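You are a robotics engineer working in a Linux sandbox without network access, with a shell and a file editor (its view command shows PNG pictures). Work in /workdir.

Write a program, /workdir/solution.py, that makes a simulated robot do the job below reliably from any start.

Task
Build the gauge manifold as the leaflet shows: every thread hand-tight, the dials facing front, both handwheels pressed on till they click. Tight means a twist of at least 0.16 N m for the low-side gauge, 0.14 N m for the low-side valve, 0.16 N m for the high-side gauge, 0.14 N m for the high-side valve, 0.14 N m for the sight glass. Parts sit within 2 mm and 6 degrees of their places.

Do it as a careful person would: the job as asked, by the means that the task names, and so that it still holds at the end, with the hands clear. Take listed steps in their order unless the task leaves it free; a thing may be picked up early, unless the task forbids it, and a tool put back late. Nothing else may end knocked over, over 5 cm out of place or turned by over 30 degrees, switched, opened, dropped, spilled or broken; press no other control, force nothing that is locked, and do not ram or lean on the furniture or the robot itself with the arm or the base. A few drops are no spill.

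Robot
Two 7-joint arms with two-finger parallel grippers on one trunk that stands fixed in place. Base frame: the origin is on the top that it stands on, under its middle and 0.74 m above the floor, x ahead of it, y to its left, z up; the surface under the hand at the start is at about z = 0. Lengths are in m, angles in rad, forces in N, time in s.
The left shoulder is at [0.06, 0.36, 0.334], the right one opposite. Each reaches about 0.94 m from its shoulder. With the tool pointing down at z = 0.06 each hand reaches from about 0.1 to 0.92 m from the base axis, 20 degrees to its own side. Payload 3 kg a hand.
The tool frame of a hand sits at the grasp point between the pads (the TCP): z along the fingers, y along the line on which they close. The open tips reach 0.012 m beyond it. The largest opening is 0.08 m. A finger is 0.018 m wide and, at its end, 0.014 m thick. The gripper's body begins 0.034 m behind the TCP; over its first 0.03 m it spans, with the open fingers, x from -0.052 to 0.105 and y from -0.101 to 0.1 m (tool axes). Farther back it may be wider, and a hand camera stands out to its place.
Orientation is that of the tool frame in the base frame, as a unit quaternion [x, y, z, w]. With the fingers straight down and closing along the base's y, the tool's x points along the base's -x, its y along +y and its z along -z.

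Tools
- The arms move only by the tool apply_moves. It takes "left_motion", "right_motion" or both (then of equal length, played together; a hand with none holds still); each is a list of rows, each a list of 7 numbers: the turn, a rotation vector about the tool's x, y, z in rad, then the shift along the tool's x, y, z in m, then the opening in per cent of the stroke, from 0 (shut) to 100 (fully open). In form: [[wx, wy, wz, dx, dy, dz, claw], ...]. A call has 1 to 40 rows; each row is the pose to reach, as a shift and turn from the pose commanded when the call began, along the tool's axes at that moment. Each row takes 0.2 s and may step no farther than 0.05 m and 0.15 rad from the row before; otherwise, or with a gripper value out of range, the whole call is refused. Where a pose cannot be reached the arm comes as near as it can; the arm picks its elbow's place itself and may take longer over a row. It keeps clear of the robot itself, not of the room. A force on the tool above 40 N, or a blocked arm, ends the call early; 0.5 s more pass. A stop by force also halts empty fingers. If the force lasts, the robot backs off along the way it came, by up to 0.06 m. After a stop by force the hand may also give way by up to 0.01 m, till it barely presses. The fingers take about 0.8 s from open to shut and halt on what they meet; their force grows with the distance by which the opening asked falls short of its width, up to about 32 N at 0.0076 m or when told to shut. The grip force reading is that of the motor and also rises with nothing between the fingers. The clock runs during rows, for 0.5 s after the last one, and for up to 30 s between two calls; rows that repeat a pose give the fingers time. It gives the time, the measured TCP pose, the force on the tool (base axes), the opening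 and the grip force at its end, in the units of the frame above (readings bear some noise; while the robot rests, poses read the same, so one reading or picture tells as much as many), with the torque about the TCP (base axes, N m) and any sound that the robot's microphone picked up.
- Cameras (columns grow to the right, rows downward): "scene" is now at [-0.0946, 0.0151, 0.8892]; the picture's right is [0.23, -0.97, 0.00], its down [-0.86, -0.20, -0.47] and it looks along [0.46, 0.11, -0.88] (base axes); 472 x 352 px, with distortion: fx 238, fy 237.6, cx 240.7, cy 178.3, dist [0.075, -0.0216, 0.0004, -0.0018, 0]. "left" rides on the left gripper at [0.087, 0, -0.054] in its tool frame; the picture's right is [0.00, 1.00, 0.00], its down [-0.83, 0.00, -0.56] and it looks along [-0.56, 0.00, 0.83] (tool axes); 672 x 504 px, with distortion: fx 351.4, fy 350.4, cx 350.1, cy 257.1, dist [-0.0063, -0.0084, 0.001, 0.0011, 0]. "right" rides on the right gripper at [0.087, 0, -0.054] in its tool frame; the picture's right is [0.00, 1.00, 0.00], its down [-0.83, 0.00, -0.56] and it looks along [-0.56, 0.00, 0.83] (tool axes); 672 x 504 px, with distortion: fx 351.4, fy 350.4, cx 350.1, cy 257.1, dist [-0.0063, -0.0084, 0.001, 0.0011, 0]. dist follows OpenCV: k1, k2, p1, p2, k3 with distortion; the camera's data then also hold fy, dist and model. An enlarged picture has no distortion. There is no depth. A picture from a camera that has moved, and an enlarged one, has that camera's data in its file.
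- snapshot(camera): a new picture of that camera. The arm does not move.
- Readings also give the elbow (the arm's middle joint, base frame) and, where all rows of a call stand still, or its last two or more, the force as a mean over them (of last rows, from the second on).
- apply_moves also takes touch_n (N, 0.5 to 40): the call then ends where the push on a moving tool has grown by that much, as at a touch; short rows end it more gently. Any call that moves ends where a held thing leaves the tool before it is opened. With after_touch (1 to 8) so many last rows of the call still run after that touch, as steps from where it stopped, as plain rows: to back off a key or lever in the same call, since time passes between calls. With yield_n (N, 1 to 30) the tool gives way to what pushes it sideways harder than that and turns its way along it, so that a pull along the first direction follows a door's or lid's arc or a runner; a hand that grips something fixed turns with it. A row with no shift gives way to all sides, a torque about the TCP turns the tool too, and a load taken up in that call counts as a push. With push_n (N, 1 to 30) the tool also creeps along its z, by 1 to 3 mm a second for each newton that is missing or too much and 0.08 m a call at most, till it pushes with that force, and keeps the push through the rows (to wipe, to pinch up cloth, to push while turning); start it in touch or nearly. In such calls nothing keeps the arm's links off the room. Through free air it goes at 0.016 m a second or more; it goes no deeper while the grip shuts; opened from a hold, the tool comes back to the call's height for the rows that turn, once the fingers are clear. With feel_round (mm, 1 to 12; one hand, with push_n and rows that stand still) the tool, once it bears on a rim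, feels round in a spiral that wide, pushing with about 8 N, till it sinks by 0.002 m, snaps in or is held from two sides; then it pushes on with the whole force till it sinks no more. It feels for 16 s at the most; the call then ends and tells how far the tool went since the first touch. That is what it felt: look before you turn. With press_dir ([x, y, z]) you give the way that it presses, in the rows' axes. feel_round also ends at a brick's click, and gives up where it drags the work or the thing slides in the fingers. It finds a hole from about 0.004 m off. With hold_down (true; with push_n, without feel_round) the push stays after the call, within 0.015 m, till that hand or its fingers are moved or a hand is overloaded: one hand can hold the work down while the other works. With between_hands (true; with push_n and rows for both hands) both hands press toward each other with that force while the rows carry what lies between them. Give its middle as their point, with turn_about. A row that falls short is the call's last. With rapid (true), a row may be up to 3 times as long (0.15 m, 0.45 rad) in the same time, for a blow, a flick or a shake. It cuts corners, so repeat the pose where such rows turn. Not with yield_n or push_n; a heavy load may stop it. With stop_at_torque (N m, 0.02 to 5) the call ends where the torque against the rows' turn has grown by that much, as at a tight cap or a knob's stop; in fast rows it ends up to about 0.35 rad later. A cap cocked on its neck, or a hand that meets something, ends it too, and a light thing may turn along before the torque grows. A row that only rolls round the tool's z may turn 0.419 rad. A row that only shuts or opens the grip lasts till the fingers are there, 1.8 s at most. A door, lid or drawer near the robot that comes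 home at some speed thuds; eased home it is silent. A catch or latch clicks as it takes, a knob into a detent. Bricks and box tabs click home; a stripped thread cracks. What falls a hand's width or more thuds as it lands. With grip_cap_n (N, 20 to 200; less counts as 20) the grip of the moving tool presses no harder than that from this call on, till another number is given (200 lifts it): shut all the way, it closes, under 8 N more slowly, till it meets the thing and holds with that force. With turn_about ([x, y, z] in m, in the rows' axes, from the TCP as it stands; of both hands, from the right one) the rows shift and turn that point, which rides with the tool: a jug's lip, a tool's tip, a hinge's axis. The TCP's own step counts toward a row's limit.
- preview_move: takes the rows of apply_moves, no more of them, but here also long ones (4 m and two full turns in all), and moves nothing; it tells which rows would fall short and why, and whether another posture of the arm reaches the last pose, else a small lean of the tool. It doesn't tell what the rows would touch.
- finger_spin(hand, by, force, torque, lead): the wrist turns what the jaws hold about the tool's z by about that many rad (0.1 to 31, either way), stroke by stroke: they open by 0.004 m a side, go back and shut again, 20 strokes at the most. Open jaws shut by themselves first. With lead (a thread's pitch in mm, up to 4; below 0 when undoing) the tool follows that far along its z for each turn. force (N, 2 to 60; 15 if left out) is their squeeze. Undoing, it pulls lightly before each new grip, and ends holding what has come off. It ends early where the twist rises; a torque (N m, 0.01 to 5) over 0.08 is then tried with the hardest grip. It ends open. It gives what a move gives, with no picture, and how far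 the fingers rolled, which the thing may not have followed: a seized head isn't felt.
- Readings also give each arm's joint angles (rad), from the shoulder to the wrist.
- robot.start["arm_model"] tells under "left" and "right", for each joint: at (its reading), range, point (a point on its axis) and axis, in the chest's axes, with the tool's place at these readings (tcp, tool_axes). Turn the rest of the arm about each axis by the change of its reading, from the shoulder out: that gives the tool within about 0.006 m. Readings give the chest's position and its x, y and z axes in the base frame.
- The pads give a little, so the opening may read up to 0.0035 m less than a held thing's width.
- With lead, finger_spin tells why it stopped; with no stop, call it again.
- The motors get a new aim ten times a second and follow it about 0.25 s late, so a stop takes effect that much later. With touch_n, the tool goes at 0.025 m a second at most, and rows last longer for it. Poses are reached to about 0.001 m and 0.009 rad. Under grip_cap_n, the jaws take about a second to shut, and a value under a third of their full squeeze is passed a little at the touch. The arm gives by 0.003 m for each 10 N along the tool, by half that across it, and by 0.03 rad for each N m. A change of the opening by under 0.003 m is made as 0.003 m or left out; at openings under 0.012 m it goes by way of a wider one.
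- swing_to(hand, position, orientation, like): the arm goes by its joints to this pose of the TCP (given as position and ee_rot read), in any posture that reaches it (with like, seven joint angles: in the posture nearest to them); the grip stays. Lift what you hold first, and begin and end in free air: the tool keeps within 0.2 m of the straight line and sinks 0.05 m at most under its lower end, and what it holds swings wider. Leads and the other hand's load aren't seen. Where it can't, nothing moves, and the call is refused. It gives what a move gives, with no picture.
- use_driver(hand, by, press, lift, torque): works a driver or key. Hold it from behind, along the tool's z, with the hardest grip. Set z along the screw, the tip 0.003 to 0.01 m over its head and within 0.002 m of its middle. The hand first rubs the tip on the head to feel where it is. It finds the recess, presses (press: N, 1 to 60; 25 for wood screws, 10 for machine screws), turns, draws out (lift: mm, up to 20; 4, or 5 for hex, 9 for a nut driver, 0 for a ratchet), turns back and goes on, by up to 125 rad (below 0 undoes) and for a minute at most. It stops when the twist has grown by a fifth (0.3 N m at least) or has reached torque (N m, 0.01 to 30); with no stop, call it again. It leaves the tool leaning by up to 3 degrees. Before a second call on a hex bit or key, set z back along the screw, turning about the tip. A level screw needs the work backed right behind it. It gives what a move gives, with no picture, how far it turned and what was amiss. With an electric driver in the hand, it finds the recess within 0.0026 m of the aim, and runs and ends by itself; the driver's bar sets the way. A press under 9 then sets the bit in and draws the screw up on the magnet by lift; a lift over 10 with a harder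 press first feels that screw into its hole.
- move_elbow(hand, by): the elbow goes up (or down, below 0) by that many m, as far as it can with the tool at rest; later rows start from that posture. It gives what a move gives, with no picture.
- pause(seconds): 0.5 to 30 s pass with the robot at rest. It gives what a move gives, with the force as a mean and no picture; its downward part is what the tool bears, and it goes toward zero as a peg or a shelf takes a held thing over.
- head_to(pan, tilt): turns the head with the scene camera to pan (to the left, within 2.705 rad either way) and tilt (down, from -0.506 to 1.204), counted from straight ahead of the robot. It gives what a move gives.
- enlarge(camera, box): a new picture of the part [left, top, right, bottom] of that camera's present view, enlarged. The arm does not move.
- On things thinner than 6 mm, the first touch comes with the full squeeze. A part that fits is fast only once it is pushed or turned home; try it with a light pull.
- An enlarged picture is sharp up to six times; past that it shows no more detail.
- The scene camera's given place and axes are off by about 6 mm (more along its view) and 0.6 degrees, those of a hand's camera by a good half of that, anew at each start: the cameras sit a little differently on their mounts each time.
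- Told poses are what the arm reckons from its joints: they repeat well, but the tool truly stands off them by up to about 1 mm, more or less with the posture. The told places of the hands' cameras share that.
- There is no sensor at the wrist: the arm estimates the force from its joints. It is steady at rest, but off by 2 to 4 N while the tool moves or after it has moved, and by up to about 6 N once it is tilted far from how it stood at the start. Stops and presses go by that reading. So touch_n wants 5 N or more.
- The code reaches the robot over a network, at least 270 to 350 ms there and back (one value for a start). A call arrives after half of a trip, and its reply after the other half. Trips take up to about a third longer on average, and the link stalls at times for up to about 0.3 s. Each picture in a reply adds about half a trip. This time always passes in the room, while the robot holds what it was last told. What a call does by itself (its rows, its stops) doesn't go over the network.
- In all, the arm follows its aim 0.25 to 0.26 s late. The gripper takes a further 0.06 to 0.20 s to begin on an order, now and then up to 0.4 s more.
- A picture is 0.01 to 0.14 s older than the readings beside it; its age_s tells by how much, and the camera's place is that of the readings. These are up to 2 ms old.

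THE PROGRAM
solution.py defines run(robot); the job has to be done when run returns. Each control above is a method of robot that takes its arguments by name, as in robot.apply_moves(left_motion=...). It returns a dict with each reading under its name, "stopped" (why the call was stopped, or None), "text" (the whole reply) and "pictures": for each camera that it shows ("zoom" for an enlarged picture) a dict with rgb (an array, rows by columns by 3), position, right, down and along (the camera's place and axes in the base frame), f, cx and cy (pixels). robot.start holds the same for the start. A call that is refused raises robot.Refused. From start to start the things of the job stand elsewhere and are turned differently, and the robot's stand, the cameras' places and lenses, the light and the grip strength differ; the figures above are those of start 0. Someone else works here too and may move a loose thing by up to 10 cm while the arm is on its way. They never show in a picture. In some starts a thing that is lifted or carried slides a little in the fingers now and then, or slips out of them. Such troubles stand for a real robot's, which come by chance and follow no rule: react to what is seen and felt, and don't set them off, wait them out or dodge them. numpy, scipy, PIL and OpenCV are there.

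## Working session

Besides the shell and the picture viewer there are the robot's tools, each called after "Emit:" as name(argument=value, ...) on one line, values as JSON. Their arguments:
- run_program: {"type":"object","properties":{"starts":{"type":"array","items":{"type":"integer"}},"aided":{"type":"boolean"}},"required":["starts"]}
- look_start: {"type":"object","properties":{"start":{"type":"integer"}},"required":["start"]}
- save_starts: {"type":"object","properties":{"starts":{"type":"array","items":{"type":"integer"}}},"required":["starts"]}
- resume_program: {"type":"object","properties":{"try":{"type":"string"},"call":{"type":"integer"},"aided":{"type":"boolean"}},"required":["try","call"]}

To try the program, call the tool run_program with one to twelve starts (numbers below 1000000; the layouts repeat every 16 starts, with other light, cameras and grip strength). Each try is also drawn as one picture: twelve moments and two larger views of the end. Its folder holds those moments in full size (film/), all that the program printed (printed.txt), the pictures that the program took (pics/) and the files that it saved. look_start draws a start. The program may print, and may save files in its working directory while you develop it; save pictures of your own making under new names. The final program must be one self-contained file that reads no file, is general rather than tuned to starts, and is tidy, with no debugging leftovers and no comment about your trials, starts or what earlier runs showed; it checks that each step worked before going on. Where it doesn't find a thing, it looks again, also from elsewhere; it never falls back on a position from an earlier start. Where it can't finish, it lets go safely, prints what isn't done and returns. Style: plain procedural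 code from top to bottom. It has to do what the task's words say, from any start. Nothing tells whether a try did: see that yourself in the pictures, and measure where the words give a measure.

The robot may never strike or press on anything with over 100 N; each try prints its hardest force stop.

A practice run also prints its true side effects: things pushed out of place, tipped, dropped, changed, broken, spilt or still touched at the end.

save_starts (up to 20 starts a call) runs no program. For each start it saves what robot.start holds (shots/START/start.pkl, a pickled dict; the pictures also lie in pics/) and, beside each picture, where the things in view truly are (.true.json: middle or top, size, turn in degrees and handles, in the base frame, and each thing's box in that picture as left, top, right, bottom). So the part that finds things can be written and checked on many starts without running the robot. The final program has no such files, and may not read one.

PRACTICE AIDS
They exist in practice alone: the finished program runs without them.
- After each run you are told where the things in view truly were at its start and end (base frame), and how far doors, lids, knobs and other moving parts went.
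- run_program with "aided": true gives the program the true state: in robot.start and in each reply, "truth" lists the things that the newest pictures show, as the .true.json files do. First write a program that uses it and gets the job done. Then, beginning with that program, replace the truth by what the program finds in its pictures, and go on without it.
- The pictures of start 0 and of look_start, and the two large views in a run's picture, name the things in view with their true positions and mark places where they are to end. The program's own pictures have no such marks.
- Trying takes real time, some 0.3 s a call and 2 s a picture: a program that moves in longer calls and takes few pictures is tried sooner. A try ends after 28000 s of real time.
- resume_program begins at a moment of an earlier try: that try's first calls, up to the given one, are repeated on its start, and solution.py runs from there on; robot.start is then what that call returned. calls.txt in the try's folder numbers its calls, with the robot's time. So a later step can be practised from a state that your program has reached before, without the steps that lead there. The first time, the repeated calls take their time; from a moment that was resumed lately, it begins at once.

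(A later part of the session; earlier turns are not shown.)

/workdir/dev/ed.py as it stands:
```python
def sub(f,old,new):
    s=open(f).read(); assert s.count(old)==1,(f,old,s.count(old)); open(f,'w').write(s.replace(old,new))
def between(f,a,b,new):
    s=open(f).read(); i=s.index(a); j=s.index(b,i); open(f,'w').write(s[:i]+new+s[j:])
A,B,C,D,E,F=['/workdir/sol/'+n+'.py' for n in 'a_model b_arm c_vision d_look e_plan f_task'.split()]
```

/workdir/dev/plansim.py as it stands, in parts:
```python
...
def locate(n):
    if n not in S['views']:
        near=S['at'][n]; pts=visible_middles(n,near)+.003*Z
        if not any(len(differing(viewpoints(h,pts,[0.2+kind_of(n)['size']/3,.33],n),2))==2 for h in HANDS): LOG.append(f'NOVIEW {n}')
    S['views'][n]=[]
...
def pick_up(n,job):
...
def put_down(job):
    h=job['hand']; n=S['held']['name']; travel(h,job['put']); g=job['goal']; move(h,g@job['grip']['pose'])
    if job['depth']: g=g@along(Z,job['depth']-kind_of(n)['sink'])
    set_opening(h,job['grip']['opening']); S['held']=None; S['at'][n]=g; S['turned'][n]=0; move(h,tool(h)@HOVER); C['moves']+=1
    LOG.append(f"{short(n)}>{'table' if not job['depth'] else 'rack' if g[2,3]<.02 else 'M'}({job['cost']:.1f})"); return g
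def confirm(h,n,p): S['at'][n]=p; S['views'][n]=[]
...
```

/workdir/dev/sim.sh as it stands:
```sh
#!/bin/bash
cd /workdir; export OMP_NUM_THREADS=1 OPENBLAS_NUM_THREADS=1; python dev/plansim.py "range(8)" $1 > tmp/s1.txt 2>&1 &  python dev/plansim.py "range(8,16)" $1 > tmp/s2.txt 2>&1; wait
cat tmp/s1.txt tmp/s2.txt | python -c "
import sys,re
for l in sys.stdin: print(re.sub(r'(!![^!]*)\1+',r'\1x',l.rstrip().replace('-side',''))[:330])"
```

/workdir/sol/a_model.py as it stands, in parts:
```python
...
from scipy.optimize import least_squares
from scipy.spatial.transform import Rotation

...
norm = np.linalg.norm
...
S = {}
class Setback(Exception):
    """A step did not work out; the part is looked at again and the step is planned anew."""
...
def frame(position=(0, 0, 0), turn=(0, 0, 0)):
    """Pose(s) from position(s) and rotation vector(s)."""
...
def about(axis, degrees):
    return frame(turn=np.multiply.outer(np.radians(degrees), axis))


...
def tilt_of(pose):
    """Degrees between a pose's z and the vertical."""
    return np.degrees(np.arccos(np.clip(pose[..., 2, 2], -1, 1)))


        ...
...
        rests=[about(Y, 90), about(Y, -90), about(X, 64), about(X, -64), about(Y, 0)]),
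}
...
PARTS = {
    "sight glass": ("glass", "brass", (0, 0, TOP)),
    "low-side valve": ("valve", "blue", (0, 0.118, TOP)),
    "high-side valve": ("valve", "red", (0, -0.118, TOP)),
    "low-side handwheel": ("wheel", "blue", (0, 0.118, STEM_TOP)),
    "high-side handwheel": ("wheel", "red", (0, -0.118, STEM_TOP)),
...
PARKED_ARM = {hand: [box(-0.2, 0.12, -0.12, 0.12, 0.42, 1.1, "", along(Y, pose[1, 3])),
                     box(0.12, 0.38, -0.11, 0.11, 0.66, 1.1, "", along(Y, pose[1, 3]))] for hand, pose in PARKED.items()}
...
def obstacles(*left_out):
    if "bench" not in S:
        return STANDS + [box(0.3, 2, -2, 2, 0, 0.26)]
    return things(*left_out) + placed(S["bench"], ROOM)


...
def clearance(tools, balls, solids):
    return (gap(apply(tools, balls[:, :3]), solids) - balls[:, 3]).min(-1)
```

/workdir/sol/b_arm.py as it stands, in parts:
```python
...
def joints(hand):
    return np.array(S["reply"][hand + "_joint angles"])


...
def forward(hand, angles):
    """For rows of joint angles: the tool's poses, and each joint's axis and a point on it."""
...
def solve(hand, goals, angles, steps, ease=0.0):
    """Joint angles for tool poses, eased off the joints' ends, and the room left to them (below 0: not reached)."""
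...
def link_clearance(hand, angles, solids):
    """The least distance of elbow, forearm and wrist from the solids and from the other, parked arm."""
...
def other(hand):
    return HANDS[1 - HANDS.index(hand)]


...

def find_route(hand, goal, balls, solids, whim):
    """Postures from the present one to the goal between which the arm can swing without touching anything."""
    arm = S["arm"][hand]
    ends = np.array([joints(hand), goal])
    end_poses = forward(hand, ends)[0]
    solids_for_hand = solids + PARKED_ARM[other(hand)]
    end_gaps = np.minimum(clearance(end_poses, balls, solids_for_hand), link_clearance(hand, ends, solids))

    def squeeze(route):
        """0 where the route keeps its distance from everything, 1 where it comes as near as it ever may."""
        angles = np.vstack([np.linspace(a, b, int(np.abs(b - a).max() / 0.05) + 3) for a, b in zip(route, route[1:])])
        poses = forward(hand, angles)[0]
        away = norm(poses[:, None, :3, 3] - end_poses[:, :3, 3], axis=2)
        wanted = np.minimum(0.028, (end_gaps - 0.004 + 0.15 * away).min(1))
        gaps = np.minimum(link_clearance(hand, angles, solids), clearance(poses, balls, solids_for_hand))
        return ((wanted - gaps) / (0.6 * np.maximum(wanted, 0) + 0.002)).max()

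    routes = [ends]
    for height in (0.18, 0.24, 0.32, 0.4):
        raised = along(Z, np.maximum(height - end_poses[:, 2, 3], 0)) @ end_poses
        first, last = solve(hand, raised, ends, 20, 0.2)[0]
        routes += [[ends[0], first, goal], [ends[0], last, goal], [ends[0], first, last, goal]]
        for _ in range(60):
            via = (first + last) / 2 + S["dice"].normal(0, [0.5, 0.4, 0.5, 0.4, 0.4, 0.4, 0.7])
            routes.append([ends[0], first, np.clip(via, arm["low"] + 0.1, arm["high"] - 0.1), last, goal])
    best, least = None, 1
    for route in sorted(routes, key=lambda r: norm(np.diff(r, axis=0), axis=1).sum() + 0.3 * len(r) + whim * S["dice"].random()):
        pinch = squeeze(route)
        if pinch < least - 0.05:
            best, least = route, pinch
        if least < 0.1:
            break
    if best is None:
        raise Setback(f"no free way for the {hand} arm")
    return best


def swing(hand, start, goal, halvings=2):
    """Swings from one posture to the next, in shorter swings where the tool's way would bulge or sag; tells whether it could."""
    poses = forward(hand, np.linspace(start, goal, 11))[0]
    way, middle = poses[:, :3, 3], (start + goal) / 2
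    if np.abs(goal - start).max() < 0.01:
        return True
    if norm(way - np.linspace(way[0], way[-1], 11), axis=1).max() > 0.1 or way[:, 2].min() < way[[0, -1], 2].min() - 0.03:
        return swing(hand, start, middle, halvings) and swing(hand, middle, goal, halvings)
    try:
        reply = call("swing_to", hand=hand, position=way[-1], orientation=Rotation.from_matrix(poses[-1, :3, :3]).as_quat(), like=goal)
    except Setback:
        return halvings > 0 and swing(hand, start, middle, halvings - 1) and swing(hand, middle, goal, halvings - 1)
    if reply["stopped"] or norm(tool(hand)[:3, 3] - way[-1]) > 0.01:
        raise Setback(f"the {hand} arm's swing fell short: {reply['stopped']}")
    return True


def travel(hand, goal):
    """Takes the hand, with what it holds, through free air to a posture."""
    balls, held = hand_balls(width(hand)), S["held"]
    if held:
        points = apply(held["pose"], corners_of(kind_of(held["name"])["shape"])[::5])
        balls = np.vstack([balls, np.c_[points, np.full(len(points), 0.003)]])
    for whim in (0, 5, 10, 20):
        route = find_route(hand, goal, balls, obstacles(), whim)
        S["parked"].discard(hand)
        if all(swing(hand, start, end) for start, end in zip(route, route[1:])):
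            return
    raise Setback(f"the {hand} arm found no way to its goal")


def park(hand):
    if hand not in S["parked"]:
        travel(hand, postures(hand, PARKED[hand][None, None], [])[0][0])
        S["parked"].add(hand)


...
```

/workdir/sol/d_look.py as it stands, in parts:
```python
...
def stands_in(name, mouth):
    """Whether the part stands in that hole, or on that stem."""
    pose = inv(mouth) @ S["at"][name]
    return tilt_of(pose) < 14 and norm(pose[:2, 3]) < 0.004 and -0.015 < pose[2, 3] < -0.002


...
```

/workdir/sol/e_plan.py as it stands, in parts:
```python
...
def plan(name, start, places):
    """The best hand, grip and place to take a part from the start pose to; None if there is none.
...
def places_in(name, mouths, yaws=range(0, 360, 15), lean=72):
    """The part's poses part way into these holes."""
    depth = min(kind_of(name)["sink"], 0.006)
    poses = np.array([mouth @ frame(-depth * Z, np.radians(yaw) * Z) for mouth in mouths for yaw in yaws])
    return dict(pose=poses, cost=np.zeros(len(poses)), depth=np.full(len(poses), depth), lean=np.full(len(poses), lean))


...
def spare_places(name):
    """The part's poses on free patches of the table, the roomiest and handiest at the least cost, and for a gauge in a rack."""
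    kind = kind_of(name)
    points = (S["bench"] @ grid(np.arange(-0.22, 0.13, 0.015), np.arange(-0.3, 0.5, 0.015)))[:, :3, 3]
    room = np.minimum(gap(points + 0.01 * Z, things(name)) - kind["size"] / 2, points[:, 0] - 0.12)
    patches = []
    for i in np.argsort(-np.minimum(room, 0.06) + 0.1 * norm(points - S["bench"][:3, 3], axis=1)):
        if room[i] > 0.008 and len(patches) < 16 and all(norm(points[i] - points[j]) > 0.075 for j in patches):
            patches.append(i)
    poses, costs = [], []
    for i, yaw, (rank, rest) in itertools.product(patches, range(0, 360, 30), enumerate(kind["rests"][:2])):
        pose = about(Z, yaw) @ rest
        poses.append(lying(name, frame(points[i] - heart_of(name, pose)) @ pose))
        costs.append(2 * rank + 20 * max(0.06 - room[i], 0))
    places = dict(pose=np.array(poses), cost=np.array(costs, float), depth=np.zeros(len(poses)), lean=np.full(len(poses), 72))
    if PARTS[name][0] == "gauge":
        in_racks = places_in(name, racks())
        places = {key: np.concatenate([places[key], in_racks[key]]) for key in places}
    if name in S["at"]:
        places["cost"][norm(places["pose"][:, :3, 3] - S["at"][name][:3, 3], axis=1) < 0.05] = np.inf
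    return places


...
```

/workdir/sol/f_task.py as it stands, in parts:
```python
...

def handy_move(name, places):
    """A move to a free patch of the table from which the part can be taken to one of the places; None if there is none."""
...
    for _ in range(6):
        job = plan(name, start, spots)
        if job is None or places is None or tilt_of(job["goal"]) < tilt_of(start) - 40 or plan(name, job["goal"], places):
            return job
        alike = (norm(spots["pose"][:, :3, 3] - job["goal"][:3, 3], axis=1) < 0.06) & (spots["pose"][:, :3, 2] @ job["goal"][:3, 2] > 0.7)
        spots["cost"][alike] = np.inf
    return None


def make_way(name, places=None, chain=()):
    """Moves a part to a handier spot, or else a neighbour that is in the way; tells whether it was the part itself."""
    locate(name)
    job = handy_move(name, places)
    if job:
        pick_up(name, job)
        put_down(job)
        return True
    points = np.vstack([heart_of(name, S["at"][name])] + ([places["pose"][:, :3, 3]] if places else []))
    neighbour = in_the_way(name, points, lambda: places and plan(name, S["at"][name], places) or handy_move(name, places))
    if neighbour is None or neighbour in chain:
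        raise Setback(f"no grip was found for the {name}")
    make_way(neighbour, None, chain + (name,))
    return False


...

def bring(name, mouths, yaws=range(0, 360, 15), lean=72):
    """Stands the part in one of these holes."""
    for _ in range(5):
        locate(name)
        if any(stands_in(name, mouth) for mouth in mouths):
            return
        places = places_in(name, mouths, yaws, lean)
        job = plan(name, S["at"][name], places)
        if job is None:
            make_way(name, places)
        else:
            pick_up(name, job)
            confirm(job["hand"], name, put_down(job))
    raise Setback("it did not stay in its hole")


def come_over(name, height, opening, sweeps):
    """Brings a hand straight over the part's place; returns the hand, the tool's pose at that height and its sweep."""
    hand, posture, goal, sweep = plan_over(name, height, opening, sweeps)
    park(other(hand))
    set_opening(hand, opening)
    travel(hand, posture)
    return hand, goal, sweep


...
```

```bash
cd /workdir && python - <<'EOF'
exec(open('/workdir/dev/ed.py').read())
sub(A,'from scipy.spatial.transform','from scipy.sparse.csgraph import dijkstra\nfrom scipy.spatial.transform')
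sub(A,'rests=[about(Y, 90), about(Y, -90), about(X, 64), about(X, -64), about(Y, 0)]','rests=[about(Y, 90), about(Y, -90), about(Y, 0), about(X, 64), about(X, -64)]')
between(B,'def find_route(','def swing(','''def find_route(hand, goal, balls, solids, whim):
    """Postures from the present one to the goal between which the arm can swing without touching anything."""
    arm, dice, ends = S["arm"][hand], S["dice"], np.array([joints(hand), goal])
    end_poses = forward(hand, ends)[0]

    def gaps(angles):
        poses = forward(hand, angles)[0]
        return poses, np.minimum(link_clearance(hand, angles, solids), clearance(poses, balls, solids + PARKED_ARM[other(hand)]))

    def squeeze(angles):
        """Up to 0 where the arm keeps a good distance from everything, 1 where it is as near as it ever may be."""
        poses, free = gaps(angles)
        away = norm(poses[:, None, :3, 3] - end_poses[:, :3, 3], axis=2)
        wanted = np.minimum(0.028, (end_gaps - 0.004 + 0.15 * away).min(1))
        return (wanted - free) / (0.6 * np.maximum(wanted, 0) + 0.002)

    end_gaps = gaps(ends)[1]
    shifts = np.vstack([np.outer([0.08, 0.08, 0.16, 0.16, 0.28, 0.28], Z), dice.uniform((-0.08, -0.2, 0), (0.22, 0.2, 0.28), (60, 3))])
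    near_ends = solve(hand, frame(shifts) @ np.tile(end_poses, (33, 1, 1)), np.tile(ends, (33, 1)), 20, 0.2)[0]
    midway = (near_ends[::2] + near_ends[1::2]) / 2 + dice.normal(0, 0.25, (33, 7))
    stops = np.vstack([near_ends, np.clip(midway, arm["low"] + 0.1, arm["high"] - 0.1)])
    stops = np.vstack([ends, stops[squeeze(stops) < 0]])
    lengths = norm(stops[:, None] - stops, axis=2) + 0.3 + whim * dice.random((len(stops),) * 2)
    checked = set()
    for _ in range(600):
        way, route = dijkstra(lengths, indices=1, return_predecessors=True)[1], [0]
        if way[0] < 0:
            break
        while route[-1] != 1:
            route.append(way[route[-1]])
        legs = set(zip(route[1:], route)) - checked
        if not legs:
            return stops[route]
        for a, b in legs:
            pinch = squeeze(np.linspace(stops[a], stops[b], int(np.abs(stops[a] - stops[b]).max() / 0.05) + 3)).max()
            lengths[a, b] += np.inf if pinch > 1 else 3 * max(pinch, 0)
        checked |= legs
    raise Setback(f"no free way for the {hand} arm")


''')
between(B,'    for whim in (0, 5','def park(','''    for whim in (0, 2, 5, 10):
        route = find_route(hand, goal, balls, obstacles(), whim)
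        S["parked"].discard(hand)
        if all(swing(hand, start, end) for start, end in zip(route, route[1:])):
            return
    raise Setback(f"the {hand} arm found no way to its goal")


''')
sub(E,'enumerate(kind["rests"][:2])','enumerate(kind["rests"][:3 if PARTS[name][0] == "gauge" else 2])')
between(F,'def handy_move(','def make_way(','''def handy_move(name, places, limit=np.inf):
    """A move to a spare place from which the part can be taken to one of the places, each at a cost under the limit; or None."""
    start, spots = S["at"][name], spare_places(name)
    for _ in range(6):
        job = plan(name, start, spots)
        if job is None or places is None:
            return job
        onward = plan(name, job["goal"], places)
        if job["cost"] < limit and (onward and onward["cost"] < limit or limit == np.inf and tilt_of(job["goal"]) < tilt_of(start) - 40):
            return job
        spots["cost"][np.abs(spots["pose"][:, 2, :3] - job["goal"][2, :3]).max(1) < 0.1] += 0.6
        spots["cost"][(norm(spots["pose"][:, :3, 3] - job["goal"][:3, 3], axis=1) < 0.06) & (spots["pose"][:, :3, 2] @ job["goal"][:3, 2] > 0.7)] = np.inf
    return None


''')
between(F,'def bring(','def come_over(','''def bring(name, mouths, yaws=range(0, 360, 15), lean=72):
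    """Stands the part in one of these holes, by way of a spare place if it is hard to take there straight."""
    for attempt in range(6):
        locate(name)
        if any(stands_in(name, mouth) for mouth in mouths):
            return
        places = places_in(name, mouths, yaws, lean)
        job = plan(name, S["at"][name], places)
        if job and job["cost"] > 5.5 + 2 * attempt + 3 * S["doubt"]:
            job = handy_move(name, places, job["cost"] - 0.5) or job
        if job is None:
            make_way(name, places)
        else:
            pick_up(name, job)
            confirm(job["hand"], name, put_down(job))
    raise Setback("it did not stay in its hole")


''')
EOF
timeout 560 dev/sim.sh
```

```text
0 ok moves 12 41s: glass>M(2.8) Lvalve>table(5.2) Lvalve>M(8.7) Hvalve>M(3.0) Lwheel>M(1.7) Hwheel>M(1.1) Lgauge>table(3.0) Lgauge>rack(5.1) Lgauge>M(1.1) Hgauge>table(4.3) Hgauge>rack(4.6) Hgauge>M(1.3)
1 ok moves 10 22s: glass>M(0.9) Lvalve>M(5.2) Hvalve>table(1.1) Hvalve>M(3.3) sw60 Lwheel>M(1.1) Hwheel>M(1.2) Lgauge>table(1.1) Lgauge>rack(2.7) Lgauge>M(1.2) Hgauge>M(0.4)
2 ok moves 9 21s: glass>M(1.0) Lvalve>M(3.0) Hvalve>M(4.3) sw60 Lwheel>M(1.2) Hwheel>M(0.6) Lgauge>table(1.3) Lgauge>rack(2.8) Lgauge>M(1.2) Hgauge>M(0.4)
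3 ok moves 11 28s: glass>table(3.2) glass>M(1.4) Lvalve>table(4.2) Lvalve>M(3.1) sw60 Hvalve>table(4.1) Hvalve>M(2.8) Lwheel>M(1.2) Hwheel>M(0.4) Lgauge>M(0.3) Hgauge>rack(4.4) Hgauge>M(1.1)
4 ok moves 10 22s: glass>M(1.3) Lvalve>table(1.2) Lvalve>M(4.3) sw60 Hvalve>table(2.7) Hvalve>M(5.8) sw60 Lwheel>M(1.0) Hwheel>M(1.0) Lgauge>M(0.5) Hgauge>rack(0.2) Hgauge>M(0.2)
5 ok moves 12 24s: glass>M(1.3) Lvalve>table(5.0) Lvalve>M(2.7) Hvalve>table(3.5) Hvalve>M(3.2) Lwheel>M(1.0) Hwheel>M(0.6) Lgauge>table(1.6) Lgauge>rack(2.8) Lgauge>M(1.0) Hgauge>rack(5.4) Hgauge>M(0.9)
6 ok moves 10 28s: glass>M(0.9) Lvalve>table(2.3) Lvalve>M(6.6) sw60 Hvalve>table(2.1) Hvalve>M(3.9) sw60 Lwheel>M(1.8) Hwheel>M(0.4) Lgauge>rack(1.9) Lgauge>M(1.6) Hgauge>M(0.3)
7 ok moves 10 24s: glass>M(0.9) Lvalve>M(3.1) Hvalve>table(1.5) Hvalve>M(4.4) sw60 Lwheel>M(1.0) Hwheel>M(1.3) Lgauge>table(3.2) Lgauge>rack(2.6) Lgauge>M(0.9) Hgauge>M(0.2)
8 ok moves 12 27s: glass>M(1.4) Lvalve>table(2.8) Lvalve>M(6.7) sw60 Lgauge>table(4.8) Hvalve>table(2.3) Hvalve>M(3.1) sw120 Lwheel>M(1.2) Hwheel>M(0.4) Lgauge>rack(1.5) Lgauge>M(0.3) Hgauge>rack(0.6) Hgauge>M(0.1)
9 FAIL moves 1 86s: glass>M(1.0) !!low valve - no grip was found for the low valve x!!Not done: low valve, high valve, low handwheel, high handwheel, low gauge, high gauge
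10 ok moves 12 27s: glass>M(0.9) Lvalve>table(5.3) Lvalve>M(4.4) Hvalve>table(3.2) Hvalve>M(6.0) sw120 Lwheel>M(1.3) Hwheel>M(1.2) Lgauge>table(1.8) Lgauge>rack(3.1) Lgauge>M(0.9) Hgauge>rack(0.9) Hgauge>M(0.1)
11 FAIL moves 1 117s: glass>M(0.9) !!low valve - no grip was found for the low valve x!!Not done: low valve, high valve, low handwheel, high handwheel, low gauge, high gauge
12 ok moves 10 23s: glass>M(1.3) Lvalve>M(3.1) Hvalve>M(2.8) Lwheel>M(0.4) Hwheel>M(1.0) Lgauge>table(1.1) Lgauge>rack(3.8) Lgauge>M(1.0) Hgauge>rack(4.2) Hgauge>M(1.2)
13 ok moves 11 24s: glass>M(1.3) Lvalve>table(1.2) Lvalve>M(3.5) sw60 Hvalve>table(2.2) Hvalve>M(4.9) Lwheel>M(1.2) Hwheel>M(1.3) Lgauge>M(0.8) Hgauge>table(2.7) Hgauge>rack(4.2) Hgauge>M(0.9)
14 ok moves 11 30s: glass>M(1.0) Lgauge>rack(0.8) Lvalve>M(3.3) Hvalve>table(3.8) Hvalve>M(3.2) sw60 Lwheel>M(1.1) Hwheel>M(1.2) Lgauge>M(0.7) Hgauge>table(3.8) Hgauge>rack(5.9) Hgauge>M(0.3)
15 ok moves 9 20s: glass>M(1.2) Lvalve>table(0.5) Lvalve>M(2.5) Hvalve>M(2.5) sw60 Lwheel>M(0.6) Hwheel>M(0.8) Lgauge>rack(4.6) Lgauge>M(0.9) Hgauge>M(0.2)
```

```bash
cd /workdir && sed -i 's/< 0.1\] += 0.6/< 0.1] += 2/' sol/f_task.py && export OMP_NUM_THREADS=1 OPENBLAS_NUM_THREADS=1; (timeout 250 python dev/plansim.py "[0,6,8,10]" | cut -c1-300 & timeout 250 python dev/plansim.py "[9,11]" | cut -c1-300; wait)
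```

```text
0 ok moves 15 146s: glass>M(2.8) Lwheel>table(2.3) Hgauge>table(3.6) Lwheel>table(1.6) Lwheel>table(1.0) Lwheel>table(0.8) Lvalve>table(8.3) !!low-side valve - it did not stay in its hole Lvalve>M(8.4) Hvalve>M(3.0) Lwheel>M(0.7) Hwheel>M(1.1) Lgauge>rack(6.6) Lgauge>M(1.1) Hgauge>rack(3.8) Hgauge>M
6 ok moves 10 28s: glass>M(0.9) Lvalve>table(5.1) Lvalve>M(4.8) sw60 Hvalve>table(3.5) Hvalve>M(3.9) sw60 Lwheel>M(1.8) Hwheel>M(0.4) Lgauge>rack(1.9) Lgauge>M(1.6) Hgauge>M(0.3)
8 ok moves 12 27s: glass>M(1.4) Lvalve>table(2.8) Lvalve>M(6.7) sw60 Lgauge>table(4.8) Hvalve>table(3.7) Hvalve>M(3.1) sw120 Lwheel>M(1.2) Hwheel>M(0.4) Lgauge>rack(1.5) Lgauge>M(0.3) Hgauge>rack(0.6) Hgauge>M(0.1)
10 ok moves 12 26s: glass>M(0.9) Lvalve>table(5.3) Lvalve>M(4.4) Hvalve>table(4.6) Hvalve>M(6.0) sw120 Lwheel>M(1.3) Hwheel>M(1.2) Lgauge>table(1.8) Lgauge>rack(3.1) Lgauge>M(0.9) Hgauge>rack(0.9) Hgauge>M(0.1)
9 FAIL moves 1 116s: glass>M(1.0) !!low-side valve - no grip was found for the low-side valve !!low-side valve - no grip was found for the low-side valve !!low-side valve - no grip was found for the low-side valve !!Not done: low-side valve, high-side valve, low-side handwheel, high-side handwheel, 
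```

```bash
cd /workdir; ls; wc -l sol/*.py; cat sol/a_model.py
```

```text
dev
pics
runs
shots
sol
solution.py
start0
tmp
  224 sol/a_model.py
  212 sol/b_arm.py
  333 sol/c_vision.py
  150 sol/d_look.py
  170 sol/e_plan.py
  317 sol/f_task.py
 1406 total
"""Builds the gauge manifold in the leaflet's order: sight glass, valves, handwheels, gauges.

Poses are 4 x 4 matrices in the base frame. A part's own z runs from its foot up its axis, and a
gauge's dial faces along its own -x. The bench's frame lies on the table under the manifold's middle.
"""
import itertools

import cv2
import numpy as np
from scipy.ndimage import gaussian_filter, map_coordinates
from scipy.optimize import least_squares
from scipy.sparse.csgraph import dijkstra
from scipy.spatial.transform import Rotation

X, Y, Z = np.eye(3)
PI = np.pi
HANDS = ("left", "right")
inv = np.linalg.inv
norm = np.linalg.norm

# What the program knows: the robot's latest reply, the cameras, the arms, the bench and the parts.
S = {}


class Setback(Exception):
    """A step did not work out; the part is looked at again and the step is planned anew."""


# ---------------------------------------------------------------- poses and solids

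def frame(position=(0, 0, 0), turn=(0, 0, 0)):
    """Pose(s) from position(s) and rotation vector(s)."""
    position, turn = np.broadcast_arrays(np.array(position, float), np.array(turn, float))
    pose = np.zeros(position.shape[:-1] + (4, 4))
    pose[..., :3, :3] = Rotation.from_rotvec(turn.reshape(-1, 3).copy()).as_matrix().reshape(position.shape + (3,))
    pose[..., :3, 3] = position
    pose[..., 3, 3] = 1
    return pose


def about(axis, degrees):
    return frame(turn=np.multiply.outer(np.radians(degrees), axis))


def along(axis, length):
    return frame(np.multiply.outer(length, axis))


def apply(pose, points):
    return points @ np.swapaxes(pose[..., :3, :3], -1, -2) + pose[..., None, :3, 3]


def turn_of(pose):
    return Rotation.from_matrix(pose[..., :3, :3]).as_rotvec()


def tilt_of(pose):
    """Degrees between a pose's z and the vertical."""
    return np.degrees(np.arccos(np.clip(pose[..., 2, 2], -1, 1)))


def yaw_of(pose):
    return np.degrees(np.arctan2(pose[1, 0] - pose[0, 1], pose[0, 0] + pose[1, 1]))


def box(x0, x1, y0, y1, z0, z1, paint="", at=np.eye(4)):
    """A solid is (pose, half sizes, corners, whether it is round, paint)."""
    low, high = np.array([x0, y0, z0]), np.array([x1, y1, z1])
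    half = (high - low) / 2
    return at @ frame(low + half), half, half * list(itertools.product((-1, 1), repeat=3)), False, paint


def drum(radius, z0, z1, paint="", at=np.eye(4), sides=24):
    half = np.array([radius, radius, (z1 - z0) / 2])
    angles = np.arange(sides) * 2 * PI / sides
    corners = half * [(np.sin(a), np.cos(a), end) for a in angles for end in (-1, 1)]
    return at @ along(Z, (z0 + z1) / 2), half, corners, True, paint


def placed(pose, solids):
    return [(pose @ solid[0],) + solid[1:] for solid in solids]


def corners_of(solids):
    return np.vstack([apply(solid[0], solid[2]) for solid in solids])


def gap(points, solids):
    """Distance from each point to the nearest solid, up to 0.15 m; below 0 inside one."""
    flat = np.ascontiguousarray(points.reshape(-1, 3).T, np.float32)
    nearest = np.full(flat.shape[1], 0.15, np.float32)
    low, high = flat.min(1, initial=9), flat.max(1, initial=-9)
    for pose, half, _, is_round, _ in solids:
        extent = np.abs(pose[:3, :3]) @ half + 0.15
        if (pose[:3, 3] - extent > high).any() or (pose[:3, 3] + extent < low).any():
            continue
        local = np.abs(np.float32(pose[:3, :3].T) @ (flat - np.float32(pose[:3, 3:])))
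        if is_round:
            local = np.stack([np.sqrt(local[0] ** 2 + local[1] ** 2), local[2]])
        out = local - np.float32(half[-len(local):, None])
        distance = np.sqrt((np.maximum(out, 0) ** 2).sum(0)) + np.minimum(out.max(0), 0)
        np.minimum(nearest, distance, out=nearest)
    return nearest.reshape(points.shape[:-1])


# ---------------------------------------------------------------- the parts, the bench and the robot

DIAL = along(Z, 0.0605) @ about(Y, -90)
# bands: where the pads may bear (from, to, width, cost); rests: how it can lie on the table, the handiest way first;
# sink: how far it drops into its hole; seat: height of its foot when it is home; turns: of its thread.
KINDS = {
    "glass": dict(
        shape=[drum(0.008, 0, 0.009, "brass"), drum(0.0138, 0.009, 0.022, "brass"),
               drum(0.0083, 0.0212, 0.0214), drum(0.003, 0.0214, 0.0216, "brass")],
        size=0.036, bands=[(0.009, 0.022, 0.028, 0)], sink=0.005, seat=0.037, turns=3.5,
        rests=[about(Y, 0), about(Y, 56), about(Y, 90), about(Y, 180)]),
    "valve": dict(
        shape=[drum(0.006, 0, 0.0095, "brass"), drum(0.006, 0.0095, 0.011, "colour"), drum(0.0127, 0.011, 0.024, "colour", sides=6),
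               drum(0.0075, 0.024, 0.030, "colour"), drum(0.004, 0.030, 0.042, "brass")],
        size=0.052, bands=[(0.011, 0.024, 0.024, 0), (0.024, 0.030, 0.015, 1.5), (0, 0.0095, 0.012, 2)],
        sink=0.008, seat=0.035, turns=3.0, rests=[about(Y, 90), about(Y, 0)]),
    "wheel": dict(
        shape=[drum(0.0184, 0, 0.016, "colour"), drum(0.0095, 0.016, 0.0162)],
        size=0.044, bands=[(0, 0.016, 0.037, 0)], sink=0.010, seat=0.066,
        rests=[about(Y, 0), about(Y, 90), about(Y, 180)]),
    "gauge": dict(
        shape=[drum(0.005, 0, 0.010, "brass"), box(-0.007, 0.007, -0.007, 0.007, 0.010, 0.029, "brass"),
               drum(0.0315, -0.013, 0.013, "colour", DIAL), drum(0.027, 0.013, 0.0132, "", DIAL)],
        size=0.125, sink=0.007, seat=0.036, turns=3.0,
        rests=[about(Y, 90), about(Y, -90), about(Y, 0), about(X, 64), about(X, -64)]),
}

TOP = 0.046
STEM_TOP = 0.077
RACK_TOP = 0.016
# In the leaflet's order: kind, colour and the mouth of the part's place in the bench's frame.
PARTS = {
    "sight glass": ("glass", "brass", (0, 0, TOP)),
    "low-side valve": ("valve", "blue", (0, 0.118, TOP)),
    "high-side valve": ("valve", "red", (0, -0.118, TOP)),
    "low-side handwheel": ("wheel", "blue", (0, 0.118, STEM_TOP)),
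    "high-side handwheel": ("wheel", "red", (0, -0.118, STEM_TOP)),
    "low-side gauge": ("gauge", "blue", (0, 0.052, TOP)),
    "high-side gauge": ("gauge", "red", (0, -0.052, TOP)),
}
GAUGE_RACKS = [(0.055, 0.195, RACK_TOP), (0.055, -0.195, RACK_TOP)]

# The flat tops that the cameras are aligned on: rectangles (x0, x1, y0, y1, z) and holes (x, y, z, radius).
TOPS = [(-0.018, 0.018, -0.138, 0.138, TOP), (-0.1, 0.1, 0.177, 0.213, RACK_TOP), (-0.1, 0.1, -0.213, -0.177, RACK_TOP)]
HOLES = ([(0, 0, TOP, 0.0082), (-0.08, -0.195, RACK_TOP, 0.0082)]
         + [(0, side * y, TOP, radius) for side in (-1, 1) for y, radius in ((0.052, 0.0051), (0.118, 0.0062))]
         + [(x, side * 0.195, RACK_TOP, radius) for side in (-1, 1) for x, radius in ((0.055, 0.0051), (-0.02, 0.0062))])

BOARD = box(0, 0.012, -0.212, 0.212, 0, 0.304, "any", about(Y, 29))
MANIFOLD = [box(-0.041, 0.041, -0.099, 0.099, 0, 0.007, "blue"), box(-0.018, 0.018, -0.138, 0.138, 0.006, TOP, "mirror")]
MANIFOLD += [drum(radius, 0.018, length, "brass", frame((0, y, 0.026), -Y * PI / 2))
             for y in (-0.045, 0, 0.045) for radius, length in ((0.0115, 0.031), (0.0095, 0.05))]
RACKS = [box(x0, x1, y0, y1, 0, z) for x0, x1, y0, y1, z in TOPS[1:]]
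# The leak tester beside the racks: pump, nitrogen tap, panel, four hoses and their chart.
TESTER = [box(0.042, 0.265, -0.384, -0.292, 0, 0.009), box(0.047, 0.128, -0.378, -0.298, 0, 0.087),
          box(0.055, 0.124, -0.37, -0.322, 0.08, 0.102, "brass"), drum(0.044, 0.124, 0.265, "any", frame((0, -0.337, 0.051), Y * PI / 2)),
          box(0.035, 0.14, -0.48, -0.423, 0, 0.07, "brass"), box(0.04, 0.17, -0.76, -0.505, 0, 0.12, "any")]
TESTER += [box(x - 0.013, x + 0.013, -0.9, y, 0, 0.017, "any")
           for x, y in ((-0.138, -0.276), (-0.093, -0.386), (-0.048, -0.321), (-0.003, -0.406))]
TESTER += placed(frame((0.187, -0.62, 0)), [BOARD])
ROOM = [box(-2, 2, -2, 2, -1, 0), box(0.385, 2, -2, 2, 0, 2), box(-2, 2, 0.615, 2, 0, 2)]

# The camera's post and the arms' pedestals.
STANDS = [drum(0.048, 0, 0.07), box(-0.12, 0.045, -0.04, 0.04, 0.06, 0.11), drum(0.028, 0.1, 1.0, "", about(Y, -8))]
for side in (-1, 1):
    STANDS += [drum(0.08, 0, 0.14, "", frame((0.06, side * 0.36, 0))), drum(0.065, 0, 0.08, "", frame((-0.01, side * 0.32, 0))),
               drum(0.065, 0.14, 0.24, "", frame((0.06, side * 0.36, 0))), drum(0.11, 0.24, 0.42, "", frame((0.06, side * 0.36, 0)))]
PARKED = {hand: frame((0.3, side * 0.38, 0.68), Y * PI) for hand, side in zip(HANDS, (1, -1))}
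PARKED_ARM = {hand: [box(-0.2, 0.12, -0.12, 0.12, 0.42, 1.1, "", along(Y, pose[1, 3])),
                     box(0.12, 0.38, -0.11, 0.11, 0.66, 1.1, "", along(Y, pose[1, 3]))] for hand, pose in PARKED.items()}

# The hand as balls (x, y, z, radius) in the tool's frame; a finger's y counts from its pad.
FINGER = np.array([(x, y, z, 0.003) for x in (-0.006, 0, 0.006) for y in (0.003, 0.011) for z in (0.009, 0.002, -0.005)]
                  + [(0, 0.013, -0.014, 0.009), (0, 0.018, -0.026, 0.011)])
PALM = np.array([(x, y, -0.043, 0.012) for x in (-0.008, 0.008) for y in np.linspace(-0.092, 0.092, 13)]
                + [(0, y, -0.078, 0.032) for y in np.linspace(-0.076, 0.076, 7)]
                + [(-0.046, y, z, 0.009) for y in (-0.011, 0, 0.011) for z in (-0.052, -0.066, -0.079)]
                + [(0.089, 0, -0.066, 0.025), (0.06, 0, -0.081, 0.012), (0, 0, -0.14, 0.052), (0, 0, -0.185, 0.052)]
                + [(x, y, -0.128, 0.032) for x in (-0.016, 0.016) for y in (-0.07, 0.07)])


def kind_of(name):
    return KINDS[PARTS[name][0]]


def mouth_of(name):
    return S["bench"] @ frame(PARTS[name][2])


def home_of(name):
    """The part's pose when it is fastened."""
    return S["bench"] @ frame(PARTS[name][2][:2] + (kind_of(name)["seat"],))


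def things(*left_out):
    """The solids on the table: the bench's fixtures, the leaflet and the parts whose places are known."""
    solids = placed(S["bench"], MANIFOLD + RACKS + TESTER) + placed(S["leaflet"], [BOARD]) + STANDS
    for name, pose in S["at"].items():
        if name not in left_out:
            solids += [solid[:4] + (PARTS[name][1] if solid[4] == "colour" else solid[4],)
                       for solid in placed(pose, kind_of(name)["shape"])]
    return solids


def obstacles(*left_out):
    if "bench" not in S:
        return STANDS + [box(0.3, 2, -2, 2, 0, 0.26)]
    return things(*left_out) + placed(S["bench"], ROOM)


def hand_balls(opening):
    finger = FINGER + [0, opening / 2, 0, 0]
    return np.vstack([finger, finger * [1, -1, 1, 1], PALM])


def clearance(tools, balls, solids):
    return (gap(apply(tools, balls[:, :3]), solids) - balls[:, 3]).min(-1)
```

```bash
cd /workdir; cat sol/b_arm.py
```

```text
# ---------------------------------------------------------------- the arms

def call(control, **arguments):
    """Uses one of the robot's controls and keeps its readings."""
    plain = {key: np.asarray(value).tolist() for key, value in arguments.items()}
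    try:
        reply = getattr(S["robot"], control)(**plain)
    except S["robot"].Refused as refusal:
        raise Setback(f"{control} was refused: {refusal}") from None
    S["reply"] = {**S["reply"], **reply}
    S["clicked"] |= any("heard" in line and ("snap" in line or "click" in line) for line in reply["text"].splitlines())
    return reply


def tool(hand):
    return frame(S["reply"][hand + "_position"], Rotation.from_quat(S["reply"][hand + "_ee_rot"]).as_rotvec())


def joints(hand):
    return np.array(S["reply"][hand + "_joint angles"])


def width(hand):
    return S["reply"][hand + "_gripper_width"]


def read_arm(hand):
    model, chest = S["reply"]["arm_model"][hand], np.array(S["reply"]["chest position"])
    axes = np.array(model["axis"]) / norm(model["axis"], axis=1)[:, None]
    low, high = np.array(model["range"]).T
    tcp = frame(model["tcp"] + chest, Rotation.from_matrix(np.transpose(model["tool_axes"])).as_rotvec())
    return dict(at=np.array(model["at"]), low=low, high=high, points=model["point"] + chest, axes=axes, tcp=tcp,
                cross=np.cross(np.eye(3), axes[:, None]))


def forward(hand, angles):
    """For rows of joint angles: the tool's poses, and each joint's axis and a point on it."""
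    arm = S["arm"][hand]
    pose = np.tile(np.eye(4), (len(angles), 1, 1))
    axes, points = np.empty((2, len(angles), 7, 3))
    for j, turn in enumerate((angles - arm["at"]).T[:, :, None, None]):
        rotation, cross = pose[:, :3, :3], arm["cross"][j]
        axes[:, j] = rotation @ arm["axes"][j]
        points[:, j] = rotation @ arm["points"][j] + pose[:, :3, 3]
        pose[:, :3, :3] = rotation @ (np.eye(3) + np.sin(turn) * cross + (1 - np.cos(turn)) * (cross @ cross))
        pose[:, :3, 3] = points[:, j] - pose[:, :3, :3] @ arm["points"][j]
    return pose @ arm["tcp"], axes, points


def solve(hand, goals, angles, steps, ease=0.0):
    """Joint angles for tool poses, eased off the joints' ends, and the room left to them (below 0: not reached)."""
    arm, swivel = S["arm"][hand], angles * np.eye(7)[2]
    for step in range(steps):
        pose, axes, points = forward(hand, angles)
        twist = np.cross(pose[:, :3, :3], goals[:, :3, :3], axis=1).sum(2) / 2
        cosine = ((pose[:, :3, :3] * goals[:, :3, :3]).sum((1, 2)) - 1) / 2
        sine = norm(twist, axis=1) + 1e-9
        error = np.hstack([goals[:, :3, 3] - pose[:, :3, 3], 0.3 * twist * (np.arctan2(sine, cosine) / sine)[:, None]])
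        columns = np.concatenate([np.cross(axes, pose[:, None, :3, 3] - points), 0.3 * axes], 2)
        rows = columns.transpose(0, 2, 1)
        pull = np.exp(4 * (arm["low"] - angles)) - np.exp(4 * (angles - arm["high"])) + (swivel - angles) * [0, 0, 0.08, 0, 0.03, 0, 0]
        pull = pull[..., None] * ease * (step < steps - 5)
        change = (columns @ np.linalg.solve(rows @ columns + 1e-4 * np.eye(6), error[..., None] - rows @ pull) + pull)[..., 0]
        angles = np.clip(angles + change / np.maximum(1, 2 * np.abs(change).max(1))[:, None], arm["low"], arm["high"])
    room = np.minimum(angles - arm["low"], arm["high"] - angles).min(1)
    return angles, np.where(norm(error, axis=1) < 1e-3, room, -1)


def link_clearance(hand, angles, solids):
    """The least distance of elbow, forearm and wrist from the solids and from the other, parked arm."""
    poses, axes, points = forward(hand, angles)
    forearm = axes[:, 4] * np.sign((axes[:, 4] * (points[:, 3] - points[:, 4])).sum(1))[:, None]
    balls = [(points[:, 3] + side * axes[:, 3], 0.07) for side in (-0.055, 0.055)]
    balls += [(points[:, 4] + back * forearm, 0.066) for back in (0, 0.16, 0.24, 0.32)]
    balls += [(points[:, 4] + back * forearm + 0.075 * axes[:, 5], 0.052) for back in (0, 0.07, 0.14)]
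    balls += [(points[:, 6] - back * poses[:, :3, 2], 0.055) for back in (0.05, 0.11, 0.15)]
    centres, radii = zip(*balls)
    return (gap(np.stack(centres, 1), solids + PARKED_ARM[other(hand)]) - radii).min(1)


def other(hand):
    return HANDS[1 - HANDS.index(hand)]


def postures(hand, chains, solids):
    """For each chain of tool poses: the posture at its last pose, and a cost (infinite if it can't be followed)."""
    arm = S["arm"][hand]
    offset = chains[:, 0, :3, 3] - 0.21 * chains[:, 0, :3, 2] - arm["points"][0]
    heading = np.arctan2(offset[:, 1], offset[:, 0]) * arm["axes"][0, 2]
    seeds = np.array([[-0.8 * swivel, 0.3, swivel, 2.2, 0, 1, (arm["low"][6] + arm["high"][6]) / 2 + roll]
                      for swivel in (-1.1, 0, 1.1) for roll in (-1.9, 0, 1.9)])
    angles = (seeds + heading[:, None, None] * np.eye(7)[0]).reshape(-1, 7)
    room, space = np.ones((2, len(angles)))
    for k in range(chains.shape[1]):
        live = room > 0.1
        goals = np.repeat(chains[:, k], len(seeds), 0)[live]
        angles[live], left = solve(hand, goals, angles[live], 9 if k else 30, 0.15 if k else 0.6)
        room[live] = np.minimum(room[live], left)
        space[live] = np.minimum(space[live], link_clearance(hand, angles[live], solids))
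    cost = (4 * np.maximum(0.45 - room, 0) + 25 * np.maximum(0.06 - space, 0) + np.maximum(0.7 - angles[:, 3], 0)
            + 3 * np.maximum(0.55 - forward(hand, angles)[2][:, 3, 2], 0) + 0.1 * np.abs(angles[:, [2, 4]]).sum(1)
            + 0.06 * norm(angles - joints(hand), axis=1))
    cost = np.where((room > 0.1) & (space > 0.02), cost, np.inf).reshape(len(chains), -1)
    return angles.reshape(len(chains), -1, 7)[np.arange(len(chains)), cost.argmin(1)], cost.min(1)


def find_route(hand, goal, balls, solids, whim):
    """Postures from the present one to the goal between which the arm can swing without touching anything."""
    arm, dice, ends = S["arm"][hand], S["dice"], np.array([joints(hand), goal])
    end_poses = forward(hand, ends)[0]

    def gaps(angles):
        poses = forward(hand, angles)[0]
        return poses, np.minimum(link_clearance(hand, angles, solids), clearance(poses, balls, solids + PARKED_ARM[other(hand)]))

    def squeeze(angles):
        """Up to 0 where the arm keeps a good distance from everything, 1 where it is as near as it ever may be."""
        poses, free = gaps(angles)
        away = norm(poses[:, None, :3, 3] - end_poses[:, :3, 3], axis=2)
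        wanted = np.minimum(0.028, (end_gaps - 0.004 + 0.15 * away).min(1))
        return (wanted - free) / (0.6 * np.maximum(wanted, 0) + 0.002)

    end_gaps = gaps(ends)[1]
    shifts = np.vstack([np.outer([0.08, 0.08, 0.16, 0.16, 0.28, 0.28], Z), dice.uniform((-0.08, -0.2, 0), (0.22, 0.2, 0.28), (60, 3))])
    near_ends = solve(hand, frame(shifts) @ np.tile(end_poses, (33, 1, 1)), np.tile(ends, (33, 1)), 20, 0.2)[0]
    midway = (near_ends[::2] + near_ends[1::2]) / 2 + dice.normal(0, 0.25, (33, 7))
    stops = np.vstack([near_ends, np.clip(midway, arm["low"] + 0.1, arm["high"] - 0.1)])
    stops = np.vstack([ends, stops[squeeze(stops) < 0]])
    lengths = norm(stops[:, None] - stops, axis=2) + 0.3 + whim * dice.random((len(stops),) * 2)
    checked = set()
    for _ in range(600):
        way, route = dijkstra(lengths, indices=1, return_predecessors=True)[1], [0]
        if way[0] < 0:
            break
        while route[-1] != 1:
            route.append(way[route[-1]])
        legs = set(zip(route[1:], route)) - checked
        if not legs:
            return stops[route]
        for a, b in legs:
            pinch = squeeze(np.linspace(stops[a], stops[b], int(np.abs(stops[a] - stops[b]).max() / 0.05) + 3)).max()
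            lengths[a, b] += np.inf if pinch > 1 else 3 * max(pinch, 0)
        checked |= legs
    raise Setback(f"no free way for the {hand} arm")


def swing(hand, start, goal, halvings=2):
    """Swings from one posture to the next, in shorter swings where the tool's way would bulge or sag; tells whether it could."""
    poses = forward(hand, np.linspace(start, goal, 11))[0]
    way, middle = poses[:, :3, 3], (start + goal) / 2
    if np.abs(goal - start).max() < 0.01:
        return True
    if norm(way - np.linspace(way[0], way[-1], 11), axis=1).max() > 0.1 or way[:, 2].min() < way[[0, -1], 2].min() - 0.03:
        return swing(hand, start, middle, halvings) and swing(hand, middle, goal, halvings)
    try:
        reply = call("swing_to", hand=hand, position=way[-1], orientation=Rotation.from_matrix(poses[-1, :3, :3]).as_quat(), like=goal)
    except Setback:
        return halvings > 0 and swing(hand, start, middle, halvings - 1) and swing(hand, middle, goal, halvings - 1)
    if reply["stopped"] or norm(tool(hand)[:3, 3] - way[-1]) > 0.01:
        raise Setback(f"the {hand} arm's swing fell short: {reply['stopped']}")
    return True


def travel(hand, goal):
    """Takes the hand, with what it holds, through free air to a posture."""
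    balls, held = hand_balls(width(hand)), S["held"]
    if held:
        points = apply(held["pose"], corners_of(kind_of(held["name"])["shape"])[::5])
        balls = np.vstack([balls, np.c_[points, np.full(len(points), 0.003)]])
    for whim in (0, 2, 5, 10):
        route = find_route(hand, goal, balls, obstacles(), whim)
        S["parked"].discard(hand)
        if all(swing(hand, start, end) for start, end in zip(route, route[1:])):
            return
    raise Setback(f"the {hand} arm found no way to its goal")


def park(hand):
    if hand not in S["parked"]:
        travel(hand, postures(hand, PARKED[hand][None, None], [])[0][0])
        S["parked"].add(hand)


def play(hand, steps, **options):
    """Plays rows of (turn, shift) with the opening as it was last asked."""
    rows = [list(step) + [100 * S["opening"][hand] / 0.08] for step in steps]
    return call("apply_moves", **{hand + "_motion": rows}, **options)


def set_opening(hand, opening):
    S["opening"][hand] = min(opening, 0.08)
    play(hand, np.zeros((1, 6)))


def move(hand, goal, **options):
    """Moves the tool in a straight line; tells whether it got there."""
    change = inv(tool(hand)) @ goal
    step = np.r_[turn_of(change), change[:3, 3]]
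    count = min(int(max(norm(step[:3]) / 0.1, norm(step[3:]) / 0.015)) + 1, 40)
    play(hand, np.linspace(0, step, count + 1)[1:], **options)
    miss = inv(goal) @ tool(hand)
    return norm(miss[:3, 3]) < 0.003 and norm(turn_of(miss)) < 0.05


def roll(hand, angle, pace=0.35, **options):
    """Rolls the tool round its own z; returns how far it went."""
    before, count = tool(hand), int(abs(angle) / pace) + 1
    play(hand, np.linspace(0, [0, 0, angle, 0, 0, 0], count + 1)[1:], **options)
    gone = np.radians(yaw_of(inv(before) @ tool(hand)))
    return (gone - angle / 2 + PI) % (2 * PI) - PI + angle / 2
```

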